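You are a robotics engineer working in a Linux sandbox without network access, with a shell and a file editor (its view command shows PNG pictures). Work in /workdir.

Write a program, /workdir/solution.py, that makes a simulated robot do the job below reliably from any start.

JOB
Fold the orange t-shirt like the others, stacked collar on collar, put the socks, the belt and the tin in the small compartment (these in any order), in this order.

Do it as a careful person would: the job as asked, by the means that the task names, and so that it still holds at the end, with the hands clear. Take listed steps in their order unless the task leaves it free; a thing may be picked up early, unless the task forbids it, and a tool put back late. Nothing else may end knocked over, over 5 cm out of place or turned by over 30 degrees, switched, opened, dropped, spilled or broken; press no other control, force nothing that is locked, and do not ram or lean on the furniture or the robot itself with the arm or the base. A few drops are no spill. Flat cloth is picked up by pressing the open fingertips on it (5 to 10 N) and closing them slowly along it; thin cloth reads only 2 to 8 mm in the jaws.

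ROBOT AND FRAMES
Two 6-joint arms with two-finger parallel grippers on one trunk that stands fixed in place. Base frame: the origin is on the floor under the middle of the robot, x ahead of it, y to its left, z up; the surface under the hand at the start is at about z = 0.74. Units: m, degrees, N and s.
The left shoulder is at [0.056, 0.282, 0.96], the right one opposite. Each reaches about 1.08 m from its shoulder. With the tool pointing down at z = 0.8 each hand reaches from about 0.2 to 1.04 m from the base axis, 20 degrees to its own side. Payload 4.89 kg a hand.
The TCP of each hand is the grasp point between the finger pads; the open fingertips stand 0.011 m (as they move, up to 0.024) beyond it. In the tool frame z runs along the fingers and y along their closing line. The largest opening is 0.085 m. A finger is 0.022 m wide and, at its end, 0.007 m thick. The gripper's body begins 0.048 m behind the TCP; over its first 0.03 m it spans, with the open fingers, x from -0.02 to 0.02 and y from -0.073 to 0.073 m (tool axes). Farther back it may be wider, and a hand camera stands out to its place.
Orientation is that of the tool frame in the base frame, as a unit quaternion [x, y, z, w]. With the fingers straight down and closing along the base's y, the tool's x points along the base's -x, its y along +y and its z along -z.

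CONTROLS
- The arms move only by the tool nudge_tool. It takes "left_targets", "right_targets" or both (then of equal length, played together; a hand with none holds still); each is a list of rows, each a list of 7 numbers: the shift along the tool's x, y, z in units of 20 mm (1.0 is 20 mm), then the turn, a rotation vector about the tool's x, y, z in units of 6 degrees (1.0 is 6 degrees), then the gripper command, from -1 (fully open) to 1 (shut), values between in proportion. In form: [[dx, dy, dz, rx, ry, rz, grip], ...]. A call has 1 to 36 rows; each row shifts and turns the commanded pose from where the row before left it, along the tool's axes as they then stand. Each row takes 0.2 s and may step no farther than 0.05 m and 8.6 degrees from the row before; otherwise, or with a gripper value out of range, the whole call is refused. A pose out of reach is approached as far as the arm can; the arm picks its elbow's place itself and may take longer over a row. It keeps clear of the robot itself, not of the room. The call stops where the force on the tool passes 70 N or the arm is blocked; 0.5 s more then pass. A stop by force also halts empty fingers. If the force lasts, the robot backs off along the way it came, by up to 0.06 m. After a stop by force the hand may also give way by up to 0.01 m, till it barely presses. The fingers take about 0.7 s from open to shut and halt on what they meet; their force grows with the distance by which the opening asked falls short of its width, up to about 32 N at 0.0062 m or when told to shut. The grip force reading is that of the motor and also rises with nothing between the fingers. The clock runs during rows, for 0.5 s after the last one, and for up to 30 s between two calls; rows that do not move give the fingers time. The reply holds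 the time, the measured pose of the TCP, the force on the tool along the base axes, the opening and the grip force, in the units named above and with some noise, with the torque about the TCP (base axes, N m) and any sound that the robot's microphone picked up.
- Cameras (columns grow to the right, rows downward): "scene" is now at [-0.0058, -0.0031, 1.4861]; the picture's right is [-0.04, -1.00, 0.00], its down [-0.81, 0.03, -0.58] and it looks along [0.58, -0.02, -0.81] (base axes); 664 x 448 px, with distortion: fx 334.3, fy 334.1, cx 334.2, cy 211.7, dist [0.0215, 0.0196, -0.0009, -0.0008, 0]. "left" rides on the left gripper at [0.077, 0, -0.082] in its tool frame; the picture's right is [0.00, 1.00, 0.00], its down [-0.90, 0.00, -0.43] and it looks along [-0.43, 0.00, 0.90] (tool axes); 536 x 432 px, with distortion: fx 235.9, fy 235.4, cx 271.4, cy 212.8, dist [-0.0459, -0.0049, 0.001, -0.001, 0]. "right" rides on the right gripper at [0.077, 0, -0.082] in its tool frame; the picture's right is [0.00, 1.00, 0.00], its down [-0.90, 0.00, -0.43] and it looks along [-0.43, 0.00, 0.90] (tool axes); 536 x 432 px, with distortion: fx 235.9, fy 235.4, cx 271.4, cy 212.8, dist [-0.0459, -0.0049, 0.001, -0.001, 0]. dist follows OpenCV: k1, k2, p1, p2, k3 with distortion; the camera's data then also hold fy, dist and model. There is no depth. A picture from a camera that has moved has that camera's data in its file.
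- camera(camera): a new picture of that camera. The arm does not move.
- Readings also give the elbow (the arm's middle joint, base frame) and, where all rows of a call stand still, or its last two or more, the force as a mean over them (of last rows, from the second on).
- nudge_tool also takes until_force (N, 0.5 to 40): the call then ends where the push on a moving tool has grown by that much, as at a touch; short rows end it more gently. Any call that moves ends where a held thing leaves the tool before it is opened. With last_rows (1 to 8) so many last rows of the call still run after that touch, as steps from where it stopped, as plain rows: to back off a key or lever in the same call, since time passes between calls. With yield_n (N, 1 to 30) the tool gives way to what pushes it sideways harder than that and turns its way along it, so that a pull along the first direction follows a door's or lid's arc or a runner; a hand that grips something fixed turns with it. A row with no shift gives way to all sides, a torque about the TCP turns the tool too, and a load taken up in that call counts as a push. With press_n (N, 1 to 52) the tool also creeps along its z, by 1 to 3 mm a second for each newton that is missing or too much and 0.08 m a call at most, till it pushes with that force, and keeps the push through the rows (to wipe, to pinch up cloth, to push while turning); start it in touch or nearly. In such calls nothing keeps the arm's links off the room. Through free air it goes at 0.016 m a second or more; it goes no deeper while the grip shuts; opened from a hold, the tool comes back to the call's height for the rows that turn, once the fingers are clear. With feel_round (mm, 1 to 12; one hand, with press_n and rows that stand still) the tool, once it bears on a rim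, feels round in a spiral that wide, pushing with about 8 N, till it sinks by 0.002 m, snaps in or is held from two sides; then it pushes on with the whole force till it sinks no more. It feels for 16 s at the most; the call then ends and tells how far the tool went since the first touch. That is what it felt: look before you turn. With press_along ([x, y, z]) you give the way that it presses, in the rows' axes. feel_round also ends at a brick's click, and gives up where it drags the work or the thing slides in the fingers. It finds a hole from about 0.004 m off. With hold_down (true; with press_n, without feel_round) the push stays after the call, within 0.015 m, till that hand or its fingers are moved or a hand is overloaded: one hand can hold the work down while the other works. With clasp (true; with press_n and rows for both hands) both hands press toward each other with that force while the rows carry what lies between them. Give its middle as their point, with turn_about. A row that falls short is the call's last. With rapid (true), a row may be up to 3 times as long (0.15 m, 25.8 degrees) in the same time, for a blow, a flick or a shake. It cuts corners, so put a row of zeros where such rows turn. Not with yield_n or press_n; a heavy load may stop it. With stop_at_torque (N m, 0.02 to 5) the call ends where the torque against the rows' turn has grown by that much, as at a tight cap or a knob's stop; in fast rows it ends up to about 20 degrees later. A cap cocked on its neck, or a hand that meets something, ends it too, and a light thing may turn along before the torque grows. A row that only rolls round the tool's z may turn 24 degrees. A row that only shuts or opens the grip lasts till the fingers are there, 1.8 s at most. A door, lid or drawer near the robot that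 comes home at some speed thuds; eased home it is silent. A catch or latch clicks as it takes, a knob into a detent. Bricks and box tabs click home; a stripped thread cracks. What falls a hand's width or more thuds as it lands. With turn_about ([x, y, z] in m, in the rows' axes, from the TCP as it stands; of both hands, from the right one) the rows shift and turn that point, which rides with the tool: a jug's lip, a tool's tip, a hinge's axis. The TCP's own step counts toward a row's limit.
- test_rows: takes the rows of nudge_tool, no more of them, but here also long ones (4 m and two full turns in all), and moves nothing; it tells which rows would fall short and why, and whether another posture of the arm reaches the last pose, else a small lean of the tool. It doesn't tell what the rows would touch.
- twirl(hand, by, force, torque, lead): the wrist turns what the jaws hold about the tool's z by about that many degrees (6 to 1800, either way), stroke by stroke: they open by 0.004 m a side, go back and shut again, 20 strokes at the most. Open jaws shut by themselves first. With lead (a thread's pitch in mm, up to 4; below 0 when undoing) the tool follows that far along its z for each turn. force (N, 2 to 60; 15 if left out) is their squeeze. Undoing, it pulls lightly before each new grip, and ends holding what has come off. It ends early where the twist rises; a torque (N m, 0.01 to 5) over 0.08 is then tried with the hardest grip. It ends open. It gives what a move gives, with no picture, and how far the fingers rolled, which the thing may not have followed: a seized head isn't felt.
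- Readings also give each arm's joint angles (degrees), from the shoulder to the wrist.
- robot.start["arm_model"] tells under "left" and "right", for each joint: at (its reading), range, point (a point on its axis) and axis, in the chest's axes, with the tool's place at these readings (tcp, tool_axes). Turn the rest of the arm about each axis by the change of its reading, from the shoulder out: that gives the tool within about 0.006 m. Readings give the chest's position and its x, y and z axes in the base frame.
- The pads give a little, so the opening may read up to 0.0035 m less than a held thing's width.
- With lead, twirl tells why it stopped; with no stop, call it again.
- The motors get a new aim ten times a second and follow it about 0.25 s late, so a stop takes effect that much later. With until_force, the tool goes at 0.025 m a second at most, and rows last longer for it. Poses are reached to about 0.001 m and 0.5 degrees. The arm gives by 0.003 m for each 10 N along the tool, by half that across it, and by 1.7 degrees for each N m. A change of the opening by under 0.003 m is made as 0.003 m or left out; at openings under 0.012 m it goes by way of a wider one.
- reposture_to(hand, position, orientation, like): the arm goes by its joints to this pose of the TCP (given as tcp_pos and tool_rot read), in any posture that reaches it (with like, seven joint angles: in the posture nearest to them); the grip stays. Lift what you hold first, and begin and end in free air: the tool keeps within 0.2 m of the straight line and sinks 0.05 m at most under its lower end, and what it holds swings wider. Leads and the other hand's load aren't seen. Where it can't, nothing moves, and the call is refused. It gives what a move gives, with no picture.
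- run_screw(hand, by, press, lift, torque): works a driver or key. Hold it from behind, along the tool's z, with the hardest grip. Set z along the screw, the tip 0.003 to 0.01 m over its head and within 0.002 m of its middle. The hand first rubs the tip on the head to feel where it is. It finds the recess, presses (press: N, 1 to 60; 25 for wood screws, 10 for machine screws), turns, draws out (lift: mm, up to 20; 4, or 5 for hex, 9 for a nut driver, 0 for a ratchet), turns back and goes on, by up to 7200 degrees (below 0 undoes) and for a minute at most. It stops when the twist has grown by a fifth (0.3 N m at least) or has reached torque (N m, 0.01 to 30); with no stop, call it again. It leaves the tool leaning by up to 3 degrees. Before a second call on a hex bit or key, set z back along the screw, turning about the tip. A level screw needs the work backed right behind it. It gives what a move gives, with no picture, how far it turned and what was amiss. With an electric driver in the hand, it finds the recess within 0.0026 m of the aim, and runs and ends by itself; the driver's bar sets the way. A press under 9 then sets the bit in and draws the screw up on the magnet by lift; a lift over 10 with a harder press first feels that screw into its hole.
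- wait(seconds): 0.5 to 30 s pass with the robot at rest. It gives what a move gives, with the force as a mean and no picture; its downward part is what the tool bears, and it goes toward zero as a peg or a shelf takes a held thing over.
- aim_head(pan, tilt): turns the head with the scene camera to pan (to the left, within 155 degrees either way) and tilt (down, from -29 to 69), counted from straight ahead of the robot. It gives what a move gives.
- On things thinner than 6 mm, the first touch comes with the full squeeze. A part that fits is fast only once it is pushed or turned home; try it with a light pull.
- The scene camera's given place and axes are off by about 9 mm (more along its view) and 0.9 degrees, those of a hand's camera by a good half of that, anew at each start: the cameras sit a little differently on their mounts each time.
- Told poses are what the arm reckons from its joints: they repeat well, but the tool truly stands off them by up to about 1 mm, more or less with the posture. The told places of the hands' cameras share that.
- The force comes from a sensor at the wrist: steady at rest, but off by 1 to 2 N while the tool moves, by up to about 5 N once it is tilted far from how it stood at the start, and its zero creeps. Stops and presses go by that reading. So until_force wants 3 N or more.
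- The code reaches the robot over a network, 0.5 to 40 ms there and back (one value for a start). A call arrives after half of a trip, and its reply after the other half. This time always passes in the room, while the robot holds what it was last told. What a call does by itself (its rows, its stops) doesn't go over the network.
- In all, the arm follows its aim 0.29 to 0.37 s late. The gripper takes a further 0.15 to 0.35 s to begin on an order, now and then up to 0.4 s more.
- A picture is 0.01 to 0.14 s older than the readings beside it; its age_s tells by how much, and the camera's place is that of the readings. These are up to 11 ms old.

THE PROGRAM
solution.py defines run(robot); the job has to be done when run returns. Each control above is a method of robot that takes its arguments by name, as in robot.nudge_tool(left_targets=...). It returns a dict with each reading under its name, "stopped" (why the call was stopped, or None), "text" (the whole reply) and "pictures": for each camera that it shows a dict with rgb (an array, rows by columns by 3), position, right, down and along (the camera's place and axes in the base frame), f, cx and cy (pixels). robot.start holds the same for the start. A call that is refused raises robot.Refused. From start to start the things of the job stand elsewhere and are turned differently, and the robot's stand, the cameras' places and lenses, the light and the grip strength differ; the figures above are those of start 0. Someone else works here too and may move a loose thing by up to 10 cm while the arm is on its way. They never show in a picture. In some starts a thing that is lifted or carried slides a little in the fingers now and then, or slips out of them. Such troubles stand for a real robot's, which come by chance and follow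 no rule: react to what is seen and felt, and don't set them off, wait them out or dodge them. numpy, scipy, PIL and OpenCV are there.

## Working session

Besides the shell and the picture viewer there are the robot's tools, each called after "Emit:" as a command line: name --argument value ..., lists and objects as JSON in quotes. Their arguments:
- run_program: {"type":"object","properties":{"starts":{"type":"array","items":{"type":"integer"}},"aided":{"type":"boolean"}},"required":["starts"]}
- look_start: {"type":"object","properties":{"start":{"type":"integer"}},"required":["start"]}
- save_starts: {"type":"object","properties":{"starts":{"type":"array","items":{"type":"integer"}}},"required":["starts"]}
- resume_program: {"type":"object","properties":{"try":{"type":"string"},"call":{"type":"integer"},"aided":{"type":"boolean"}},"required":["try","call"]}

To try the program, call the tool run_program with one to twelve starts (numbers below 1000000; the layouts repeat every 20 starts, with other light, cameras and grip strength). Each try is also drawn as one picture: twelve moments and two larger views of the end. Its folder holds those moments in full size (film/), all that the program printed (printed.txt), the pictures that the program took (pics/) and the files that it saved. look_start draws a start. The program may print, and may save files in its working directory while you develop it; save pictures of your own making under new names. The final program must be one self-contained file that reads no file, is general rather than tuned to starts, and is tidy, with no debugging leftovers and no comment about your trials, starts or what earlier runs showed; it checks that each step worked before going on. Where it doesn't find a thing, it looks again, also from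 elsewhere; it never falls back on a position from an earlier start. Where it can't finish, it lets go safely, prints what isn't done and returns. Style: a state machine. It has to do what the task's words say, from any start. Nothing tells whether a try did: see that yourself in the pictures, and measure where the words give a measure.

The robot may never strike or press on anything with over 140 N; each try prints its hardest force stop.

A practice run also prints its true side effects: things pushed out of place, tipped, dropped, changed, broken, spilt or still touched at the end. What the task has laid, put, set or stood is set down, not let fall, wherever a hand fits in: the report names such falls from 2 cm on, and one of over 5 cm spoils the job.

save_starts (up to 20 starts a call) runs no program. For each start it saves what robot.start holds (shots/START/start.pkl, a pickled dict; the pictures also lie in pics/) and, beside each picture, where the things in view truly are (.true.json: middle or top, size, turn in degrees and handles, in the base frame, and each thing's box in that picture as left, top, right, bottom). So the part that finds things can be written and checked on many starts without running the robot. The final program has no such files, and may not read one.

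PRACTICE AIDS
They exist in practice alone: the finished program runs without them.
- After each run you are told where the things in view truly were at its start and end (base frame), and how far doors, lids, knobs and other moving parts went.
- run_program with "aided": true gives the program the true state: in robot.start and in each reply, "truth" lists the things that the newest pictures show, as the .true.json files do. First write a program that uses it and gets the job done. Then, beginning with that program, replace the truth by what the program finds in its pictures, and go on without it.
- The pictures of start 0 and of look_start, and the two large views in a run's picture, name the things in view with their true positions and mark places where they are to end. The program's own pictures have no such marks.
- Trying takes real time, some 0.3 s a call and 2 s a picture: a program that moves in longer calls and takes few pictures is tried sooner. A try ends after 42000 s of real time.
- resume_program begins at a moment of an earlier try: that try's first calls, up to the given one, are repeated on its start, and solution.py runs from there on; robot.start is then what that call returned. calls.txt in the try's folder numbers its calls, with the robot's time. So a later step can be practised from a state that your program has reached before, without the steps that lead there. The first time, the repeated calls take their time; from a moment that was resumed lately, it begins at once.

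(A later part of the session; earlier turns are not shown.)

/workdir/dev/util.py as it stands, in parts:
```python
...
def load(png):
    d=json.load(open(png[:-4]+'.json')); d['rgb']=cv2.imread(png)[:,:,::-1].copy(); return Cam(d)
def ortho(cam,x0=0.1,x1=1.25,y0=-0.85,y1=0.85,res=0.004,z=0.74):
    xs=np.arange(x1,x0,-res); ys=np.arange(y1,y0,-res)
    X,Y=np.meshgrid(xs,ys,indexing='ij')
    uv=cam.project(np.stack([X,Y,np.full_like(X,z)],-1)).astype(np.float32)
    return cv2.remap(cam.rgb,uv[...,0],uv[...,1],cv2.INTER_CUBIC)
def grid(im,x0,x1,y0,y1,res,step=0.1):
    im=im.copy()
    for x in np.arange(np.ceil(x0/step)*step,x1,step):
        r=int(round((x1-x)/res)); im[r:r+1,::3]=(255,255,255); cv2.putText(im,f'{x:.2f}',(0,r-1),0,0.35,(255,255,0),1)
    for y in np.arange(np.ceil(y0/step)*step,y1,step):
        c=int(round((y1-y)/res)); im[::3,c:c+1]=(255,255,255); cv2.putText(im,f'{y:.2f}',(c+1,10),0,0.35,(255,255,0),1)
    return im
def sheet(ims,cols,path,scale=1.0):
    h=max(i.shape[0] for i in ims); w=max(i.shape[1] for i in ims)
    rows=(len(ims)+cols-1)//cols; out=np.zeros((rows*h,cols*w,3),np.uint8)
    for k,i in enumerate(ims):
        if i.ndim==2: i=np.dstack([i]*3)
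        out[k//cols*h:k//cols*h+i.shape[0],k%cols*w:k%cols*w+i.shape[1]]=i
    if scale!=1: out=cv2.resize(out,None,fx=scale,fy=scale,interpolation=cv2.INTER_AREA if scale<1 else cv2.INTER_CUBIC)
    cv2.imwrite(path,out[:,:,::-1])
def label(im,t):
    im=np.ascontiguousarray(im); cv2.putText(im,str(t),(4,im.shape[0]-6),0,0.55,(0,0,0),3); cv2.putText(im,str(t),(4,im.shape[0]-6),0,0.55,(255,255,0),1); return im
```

View /tmp/a.png

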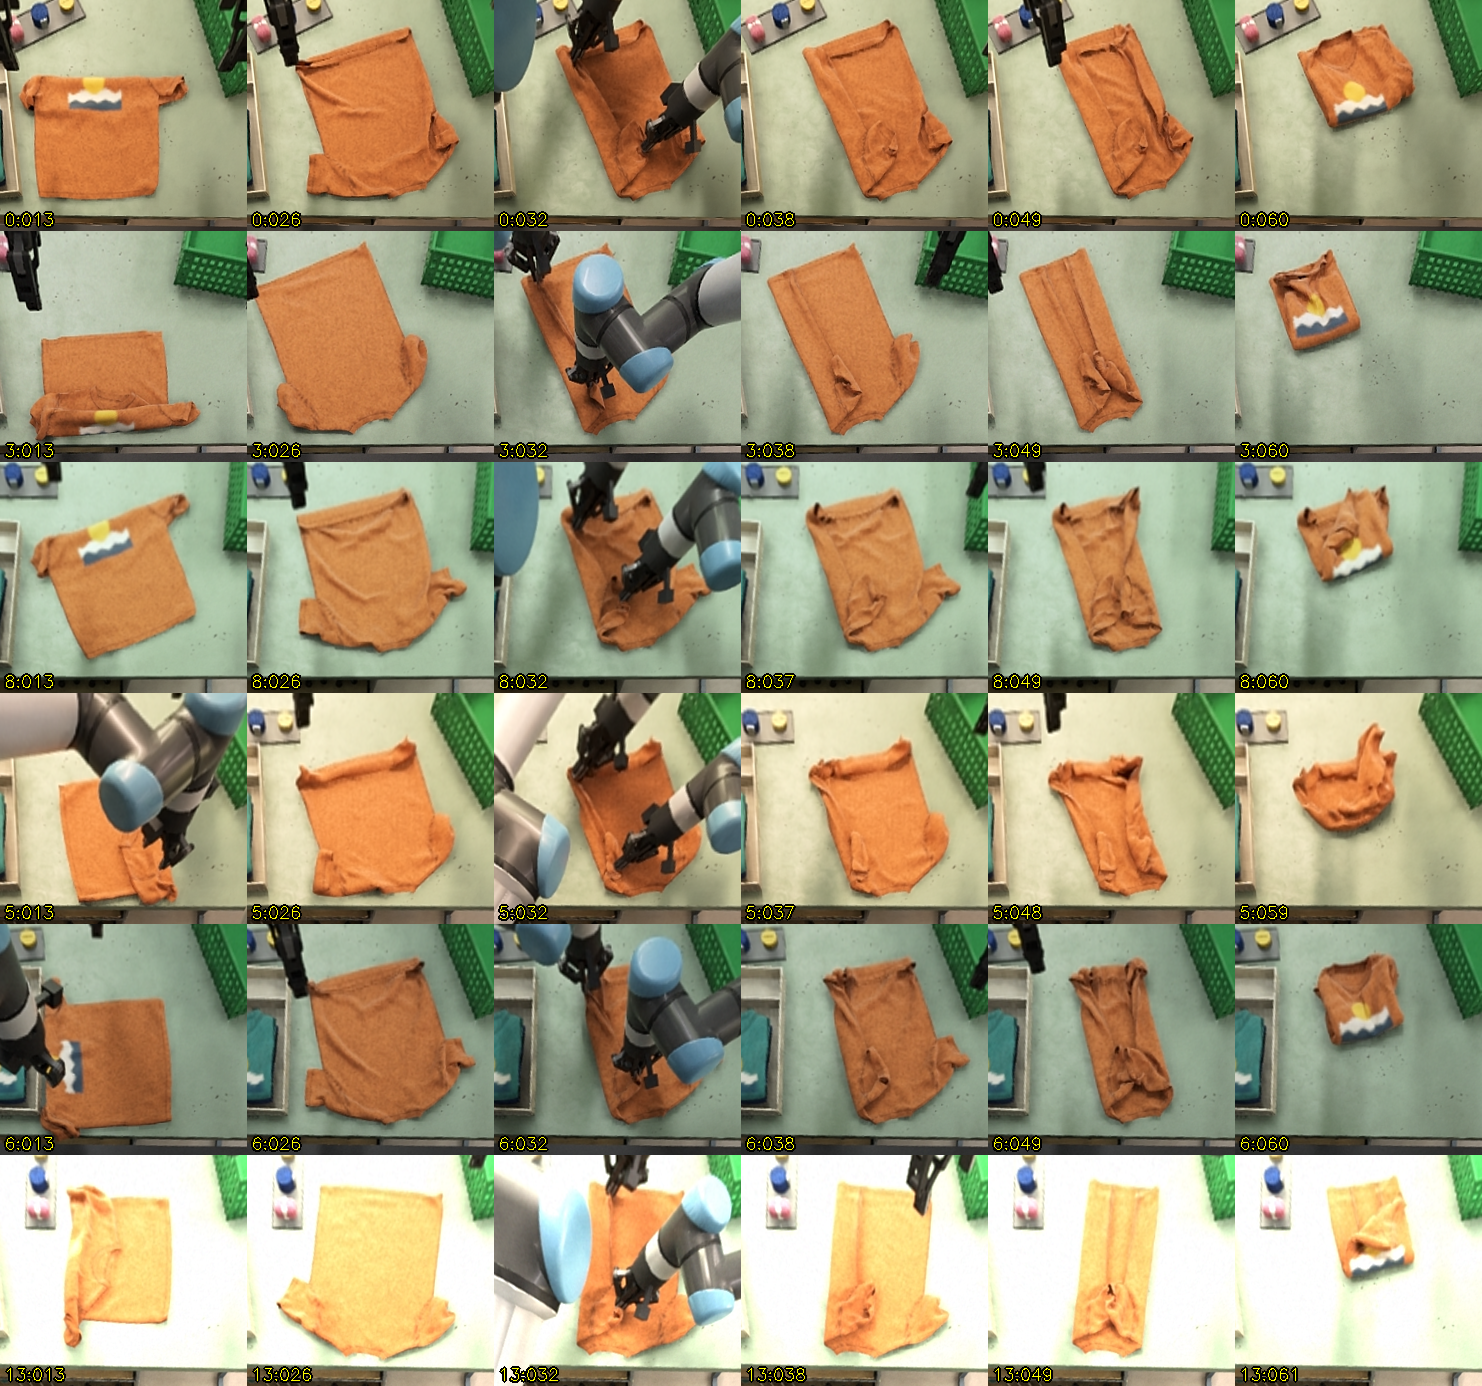

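```bash
cd /workdir/runs; for d in 006*; do echo $d $(stat -c '%y' $d/solution.py | cut -c12-19) $(stat -c '%y' $d/printed.txt | cut -c12-19) $(stat -c '%y' $d/film | cut -c12-19) $(grep -o 'real=[0-9]*' $d/printed.txt | tail -1); done; for s in 3 13 0; do grep -E -A3 "^shape" 006_start$s/printed.txt | tr -d '\n'; echo; done; cut -c1-150 006_start3/printed.txt | grep -v TRUTH | head -24
```

```text
006_start0 04:14:03 04:54:18 04:54:38 real=2410
006_start11 04:15:21 04:48:34 04:49:11 real=1991
006_start13 04:14:06 04:57:06 04:57:24 real=2575
006_start14 04:15:34 04:33:31 04:33:44 real=1075
006_start15 04:15:33 04:33:23 04:33:37 real=1069
006_start19 04:15:30 04:29:39 04:29:55 real=848
006_start3 04:13:57 04:53:55 04:54:15 real=2392
006_start4 04:14:04 04:46:34 04:46:52 real=1948
006_start5 04:15:28 04:58:19 04:58:33 real=2567
006_start6 04:14:06 04:58:10 04:58:26 real=2640
006_start7 04:14:06 04:45:24 04:45:42 real=1877
006_start8 04:15:27 04:55:02 04:55:19 real=2370
shape [[ 0.42   0.157] [ 0.418 -0.157] [ 0.126 -0.189] [ 0.092  0.19 ]]
shape [[ 0.42   0.159] [ 0.418 -0.159] [ 0.114 -0.214] [ 0.098  0.22 ]]
shape [[ 0.408  0.147] [ 0.368 -0.147] [ 0.08  -0.124] [ 0.09   0.232]]
variant ((180,), 'long', 0.08, 0, 0, 0.8)
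[  1 t=1.9 real=6] over stop=None | l [0.383 0.012 0.863] F[-0.1  0.1 -0.1] w=36.4 | r [ 0.479 -0.147  0.864] F[ 0.2 -0.1  0.4] w=36.4
[  2 t=3.1 real=70] near stop=None | l [0.384 0.013 0.773] F[0.  0.  0.9] w=36.4 | r [ 0.48  -0.146  0.773] F[-0.1 -0.3  0.3] w=36.4
[  3 t=6.3 real=415] pinch stop=None | l [0.385 0.012 0.769] F[ 0.1 -1.2  5.7] w=4.0 | r [ 0.48  -0.146  0.767] F[-0.8 -0.7  6.3] w=3.6
lay1 0.035 180 [ 0.36 -0.08]
[  4 t=9.2 real=588] lift1 stop=None | l [0.51  0.106 1.122] F[-0.1 -1.3 -0.3] w=4.0 | r [ 0.511 -0.266  1.122] F[ 0.6  0.8 -0.2] w=3.6
[  6 t=11.8 real=710] lay1 stop=None | l [0.251 0.11  0.811] F[ 0.3 -1.1  0. ] w=4.0 | r [ 0.26  -0.27   0.822] F[0.4 1.  0. ] w=3.6
[  7 t=14.4 real=772] release stop=None | l [0.251 0.14  0.901] F[ 0.  -0.4 -0.6] w=40.0 | r [ 0.261 -0.301  0.913] F[ 0.5 -0.1 -0.8] w=40.4
[  8 t=16.3 real=779] view stop=None | l [0.361 0.08  1.07 ] F[-0.1 -0.1 -0.1] w=85.2 | r [ 0.36 -0.24  1.07] F[ 0.1 -0.2  0. ] w=85.2
phi2 92.67186459327257 hem 0.3003264890082125
[ 12 t=17.9 real=789] over stop=None | l [0.454 0.108 0.863] F[ 0.2 -0.6 -0.2] w=36.4 | r [ 0.468 -0.164  0.862] F[ 0.4 -0.2  0. ] w=36.4
[ 13 t=19.1 real=803] near stop=None | l [0.454 0.108 0.771] F[0.  0.1 0.6] w=36.4 | r [ 0.467 -0.164  0.772] F[ 0.5 -0.3  0.1] w=36.4
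[ 14 t=22.9 real=942] pinch stop=None | l [0.455 0.107 0.766] F[-0.6  0.5  5.1] w=3.2 | r [ 0.467 -0.164  0.767] F[-1.5 -0.5  7.8] w=3.2
lay2 0.044999998 20 [ 0.43 -0.01]
[ 15 t=27.1 real=1071] lift2 stop=None | l [0.177 0.046 1.222] F[ 0.1 -0.3 -0.2] w=3.2 | r [ 0.27  -0.213  1.222] F[0.1 0.  0.2] w=3.2
[ 17 t=30.9 real=1180] lay2 stop=None | l [0.578 0.193 0.774] F[-0.4 -0.4  0. ] w=3.2 | r [ 0.673 -0.068  0.775] F[-0.1 -0.3  0.6] w=3.2
[ 18 t=33.7 real=1231] release stop=None | l [0.606 0.203 0.863] F[-0.1  0.1 -0.1] w=30.0 | r [ 0.701 -0.057  0.865] F[0.3 0.3 0.2] w=30.0
[ 19 t=35.3 real=1236] view stop=None | l [0.376 0.14  1.069] F[ 0.2  0.2 -0.3] w=85.2 | r [ 0.485 -0.16   1.069] F[ 1.4  0.  -0.1] w=85.2
shape [[ 0.42   0.157]
 [ 0.418 -0.157]
 [ 0.126 -0.189]
 [ 0.092  0.19 ]]
[ 23 t=37.3 real=1243] over stop=None | l [0.578 0.202 0.863] F[-0.2  0.3 -0.2] w=36.0 | r [0.296 0.117 0.864] F[ 0.5 -0.4  0. ] w=36.4
[ 24 t=38.6 real=1255] near stop=None | l [0.578 0.203 0.771] F[-0.1 -0.2  0.4] w=36.0 | r [0.298 0.118 0.772] F[ 0.2 -0.3  0.6] w=36.4
```

```bash
cd /workdir/dev; cat > v2.py <<'EOF'
from util import *
# usage: v2.py out cols half res  run:start:pic:cx:cy ...
out,cols,half,res=sys.argv[1],int(sys.argv[2]),float(sys.argv[3]),float(sys.argv[4]); ims=[]
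for a in sys.argv[5:]:
    run,s,n,cx,cy=a.split(':'); cx=float(cx); cy=float(cy)
    c=load(glob.glob(f'/workdir/runs/{run}_start{s}/pics/{n}_*.png')[0])
    ims.append(label(grid(ortho(c,cx-half,cx+half,cy-half,cy+half,res,0.744),cx-half,cx+half,cy-half,cy+half,res),f'{s}:{n}'))
sheet(ims,cols,out)
EOF
python3 v2.py /tmp/a.png 3 0.28 0.001 006:3:024:0.45:-0.02 006:3:025:0.45:-0.02 006:13:026:0.6:0 006:3:047:0.45:-0.02 006:3:048:0.45:-0.02 006:0:025:0.45:-0.08
```

```text
(no output)
```

View /tmp/a.png

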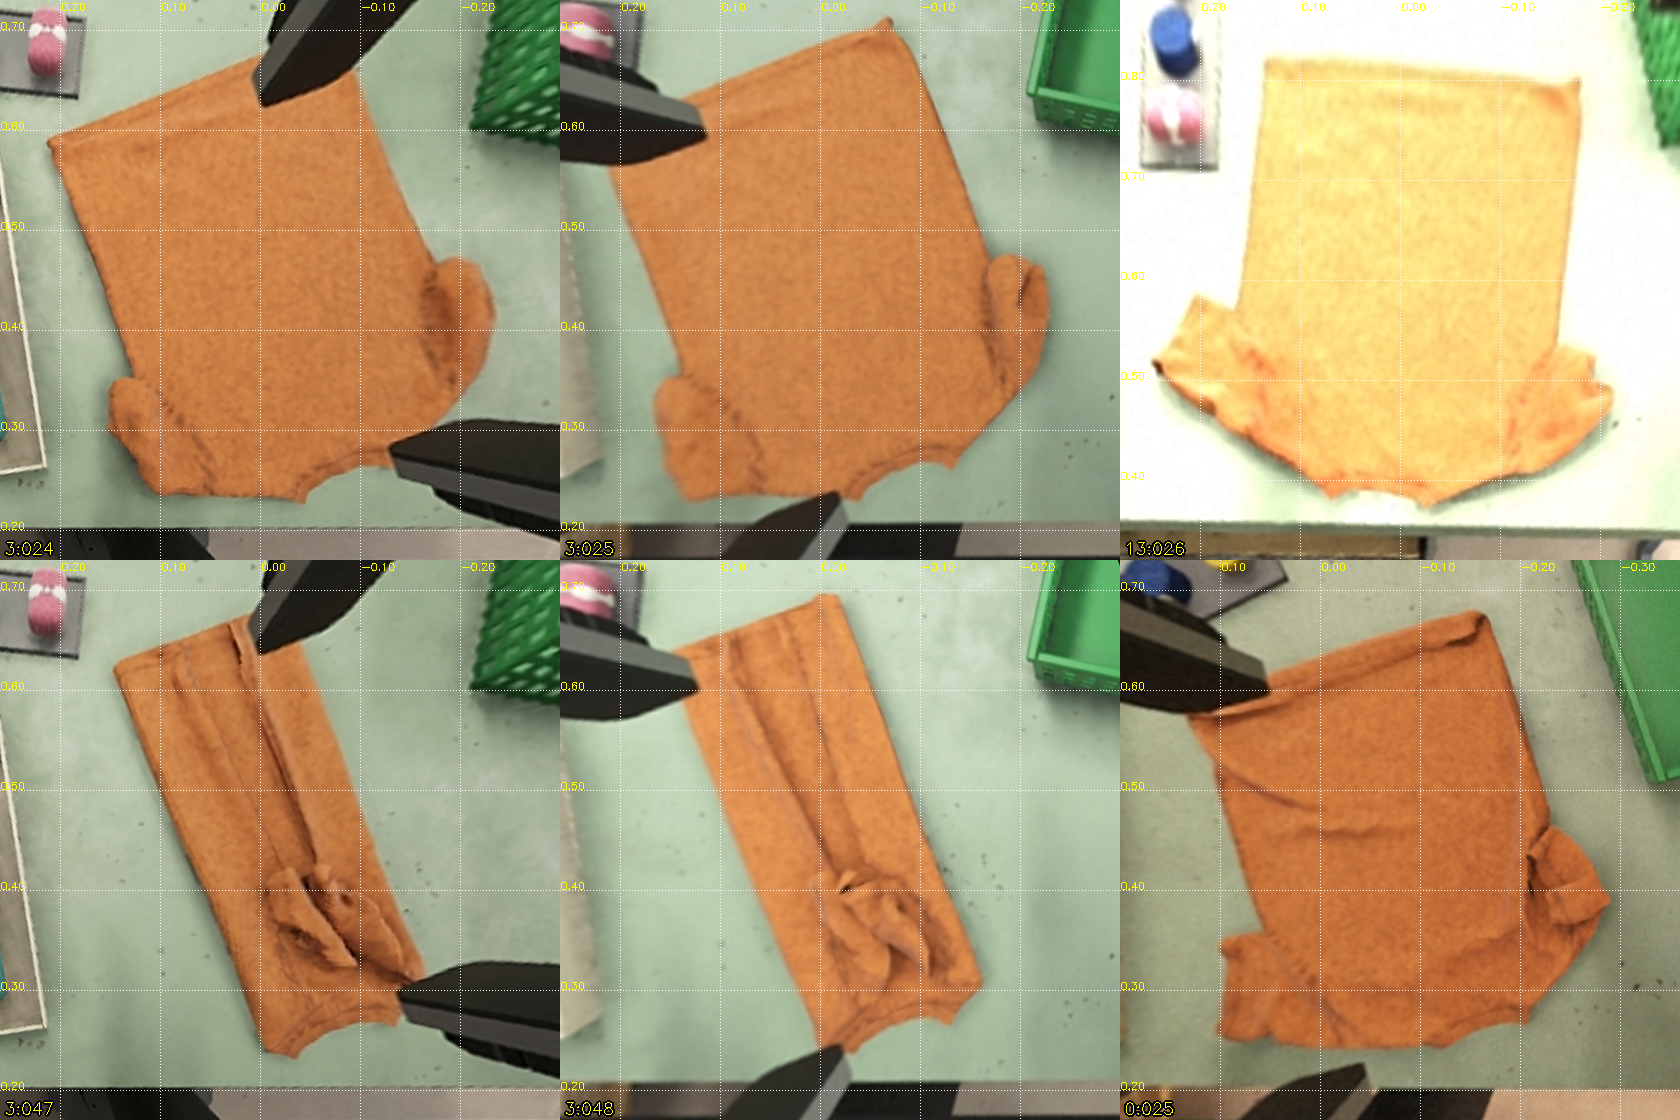

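```bash
cd /workdir/dev
python3 -c "
from util import *
ims=[]
for s in (0,3,8,13):
    c=load(f'../runs/006_start{s}/pics/019_scene.png'); ims.append(label(cv2.resize(c.rgb,None,fx=0.62,fy=0.62,interpolation=cv2.INTER_AREA),s))
for s,n in ((0,'058_left'),(3,'058_left'),(6,'058_left'),(3,'047_left'),(0,'059_right'),(3,'059_right'),(6,'059_right'),(13,'048_right')):
    c=load(f'../runs/006_start{s}/pics/{n}.png'); ims.append(label(cv2.resize(c.rgb[70:255,130:405],None,fx=1.5,fy=1.5,interpolation=cv2.INTER_CUBIC),f'{s}:{n}'))
sheet(ims,4,'/tmp/a.png')
"; ls ../runs/006_start3/film; grep -h "TRUTH hang2" ../runs/006_start{0,3,8,13}/printed.txt | sed 's/.*own_corners//'
```

```text
00_0s.png
01_9s.png
02_14s.png
03_23s.png
04_34s.png
05_47s.png
06_49s.png
07_54s.png
08_64s.png
09_80s.png
10_83s.png
11_87s.png
': [[0.199, 0.045, 1.203], [0.277, -0.249, 1.196], [0.244, -0.283, 0.897], [0.195, 0.053, 0.853]], 'lies_open': 0.14, 'neck': [0.246, -0.15, 0.802]}
': [[0.171, 0.066, 1.203], [0.277, -0.23, 1.206], [0.326, -0.257, 0.878], [0.201, 0.088, 0.873]], 'lies_open': 0.13, 'neck': [0.244, -0.091, 0.803]}
': [[0.241, -0.002, 1.204], [0.31, -0.269, 1.186], [0.324, -0.301, 0.871], [0.231, 0.029, 0.9]], 'lies_open': 0.16, 'neck': [0.289, -0.138, 0.803]}
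': [[0.337, 0.19, 1.202], [0.31, -0.121, 1.207], [0.338, -0.157, 0.861], [0.295, 0.185, 0.885]], 'lies_open': 0.15, 'neck': [0.345, 0.034, 0.797]}
```

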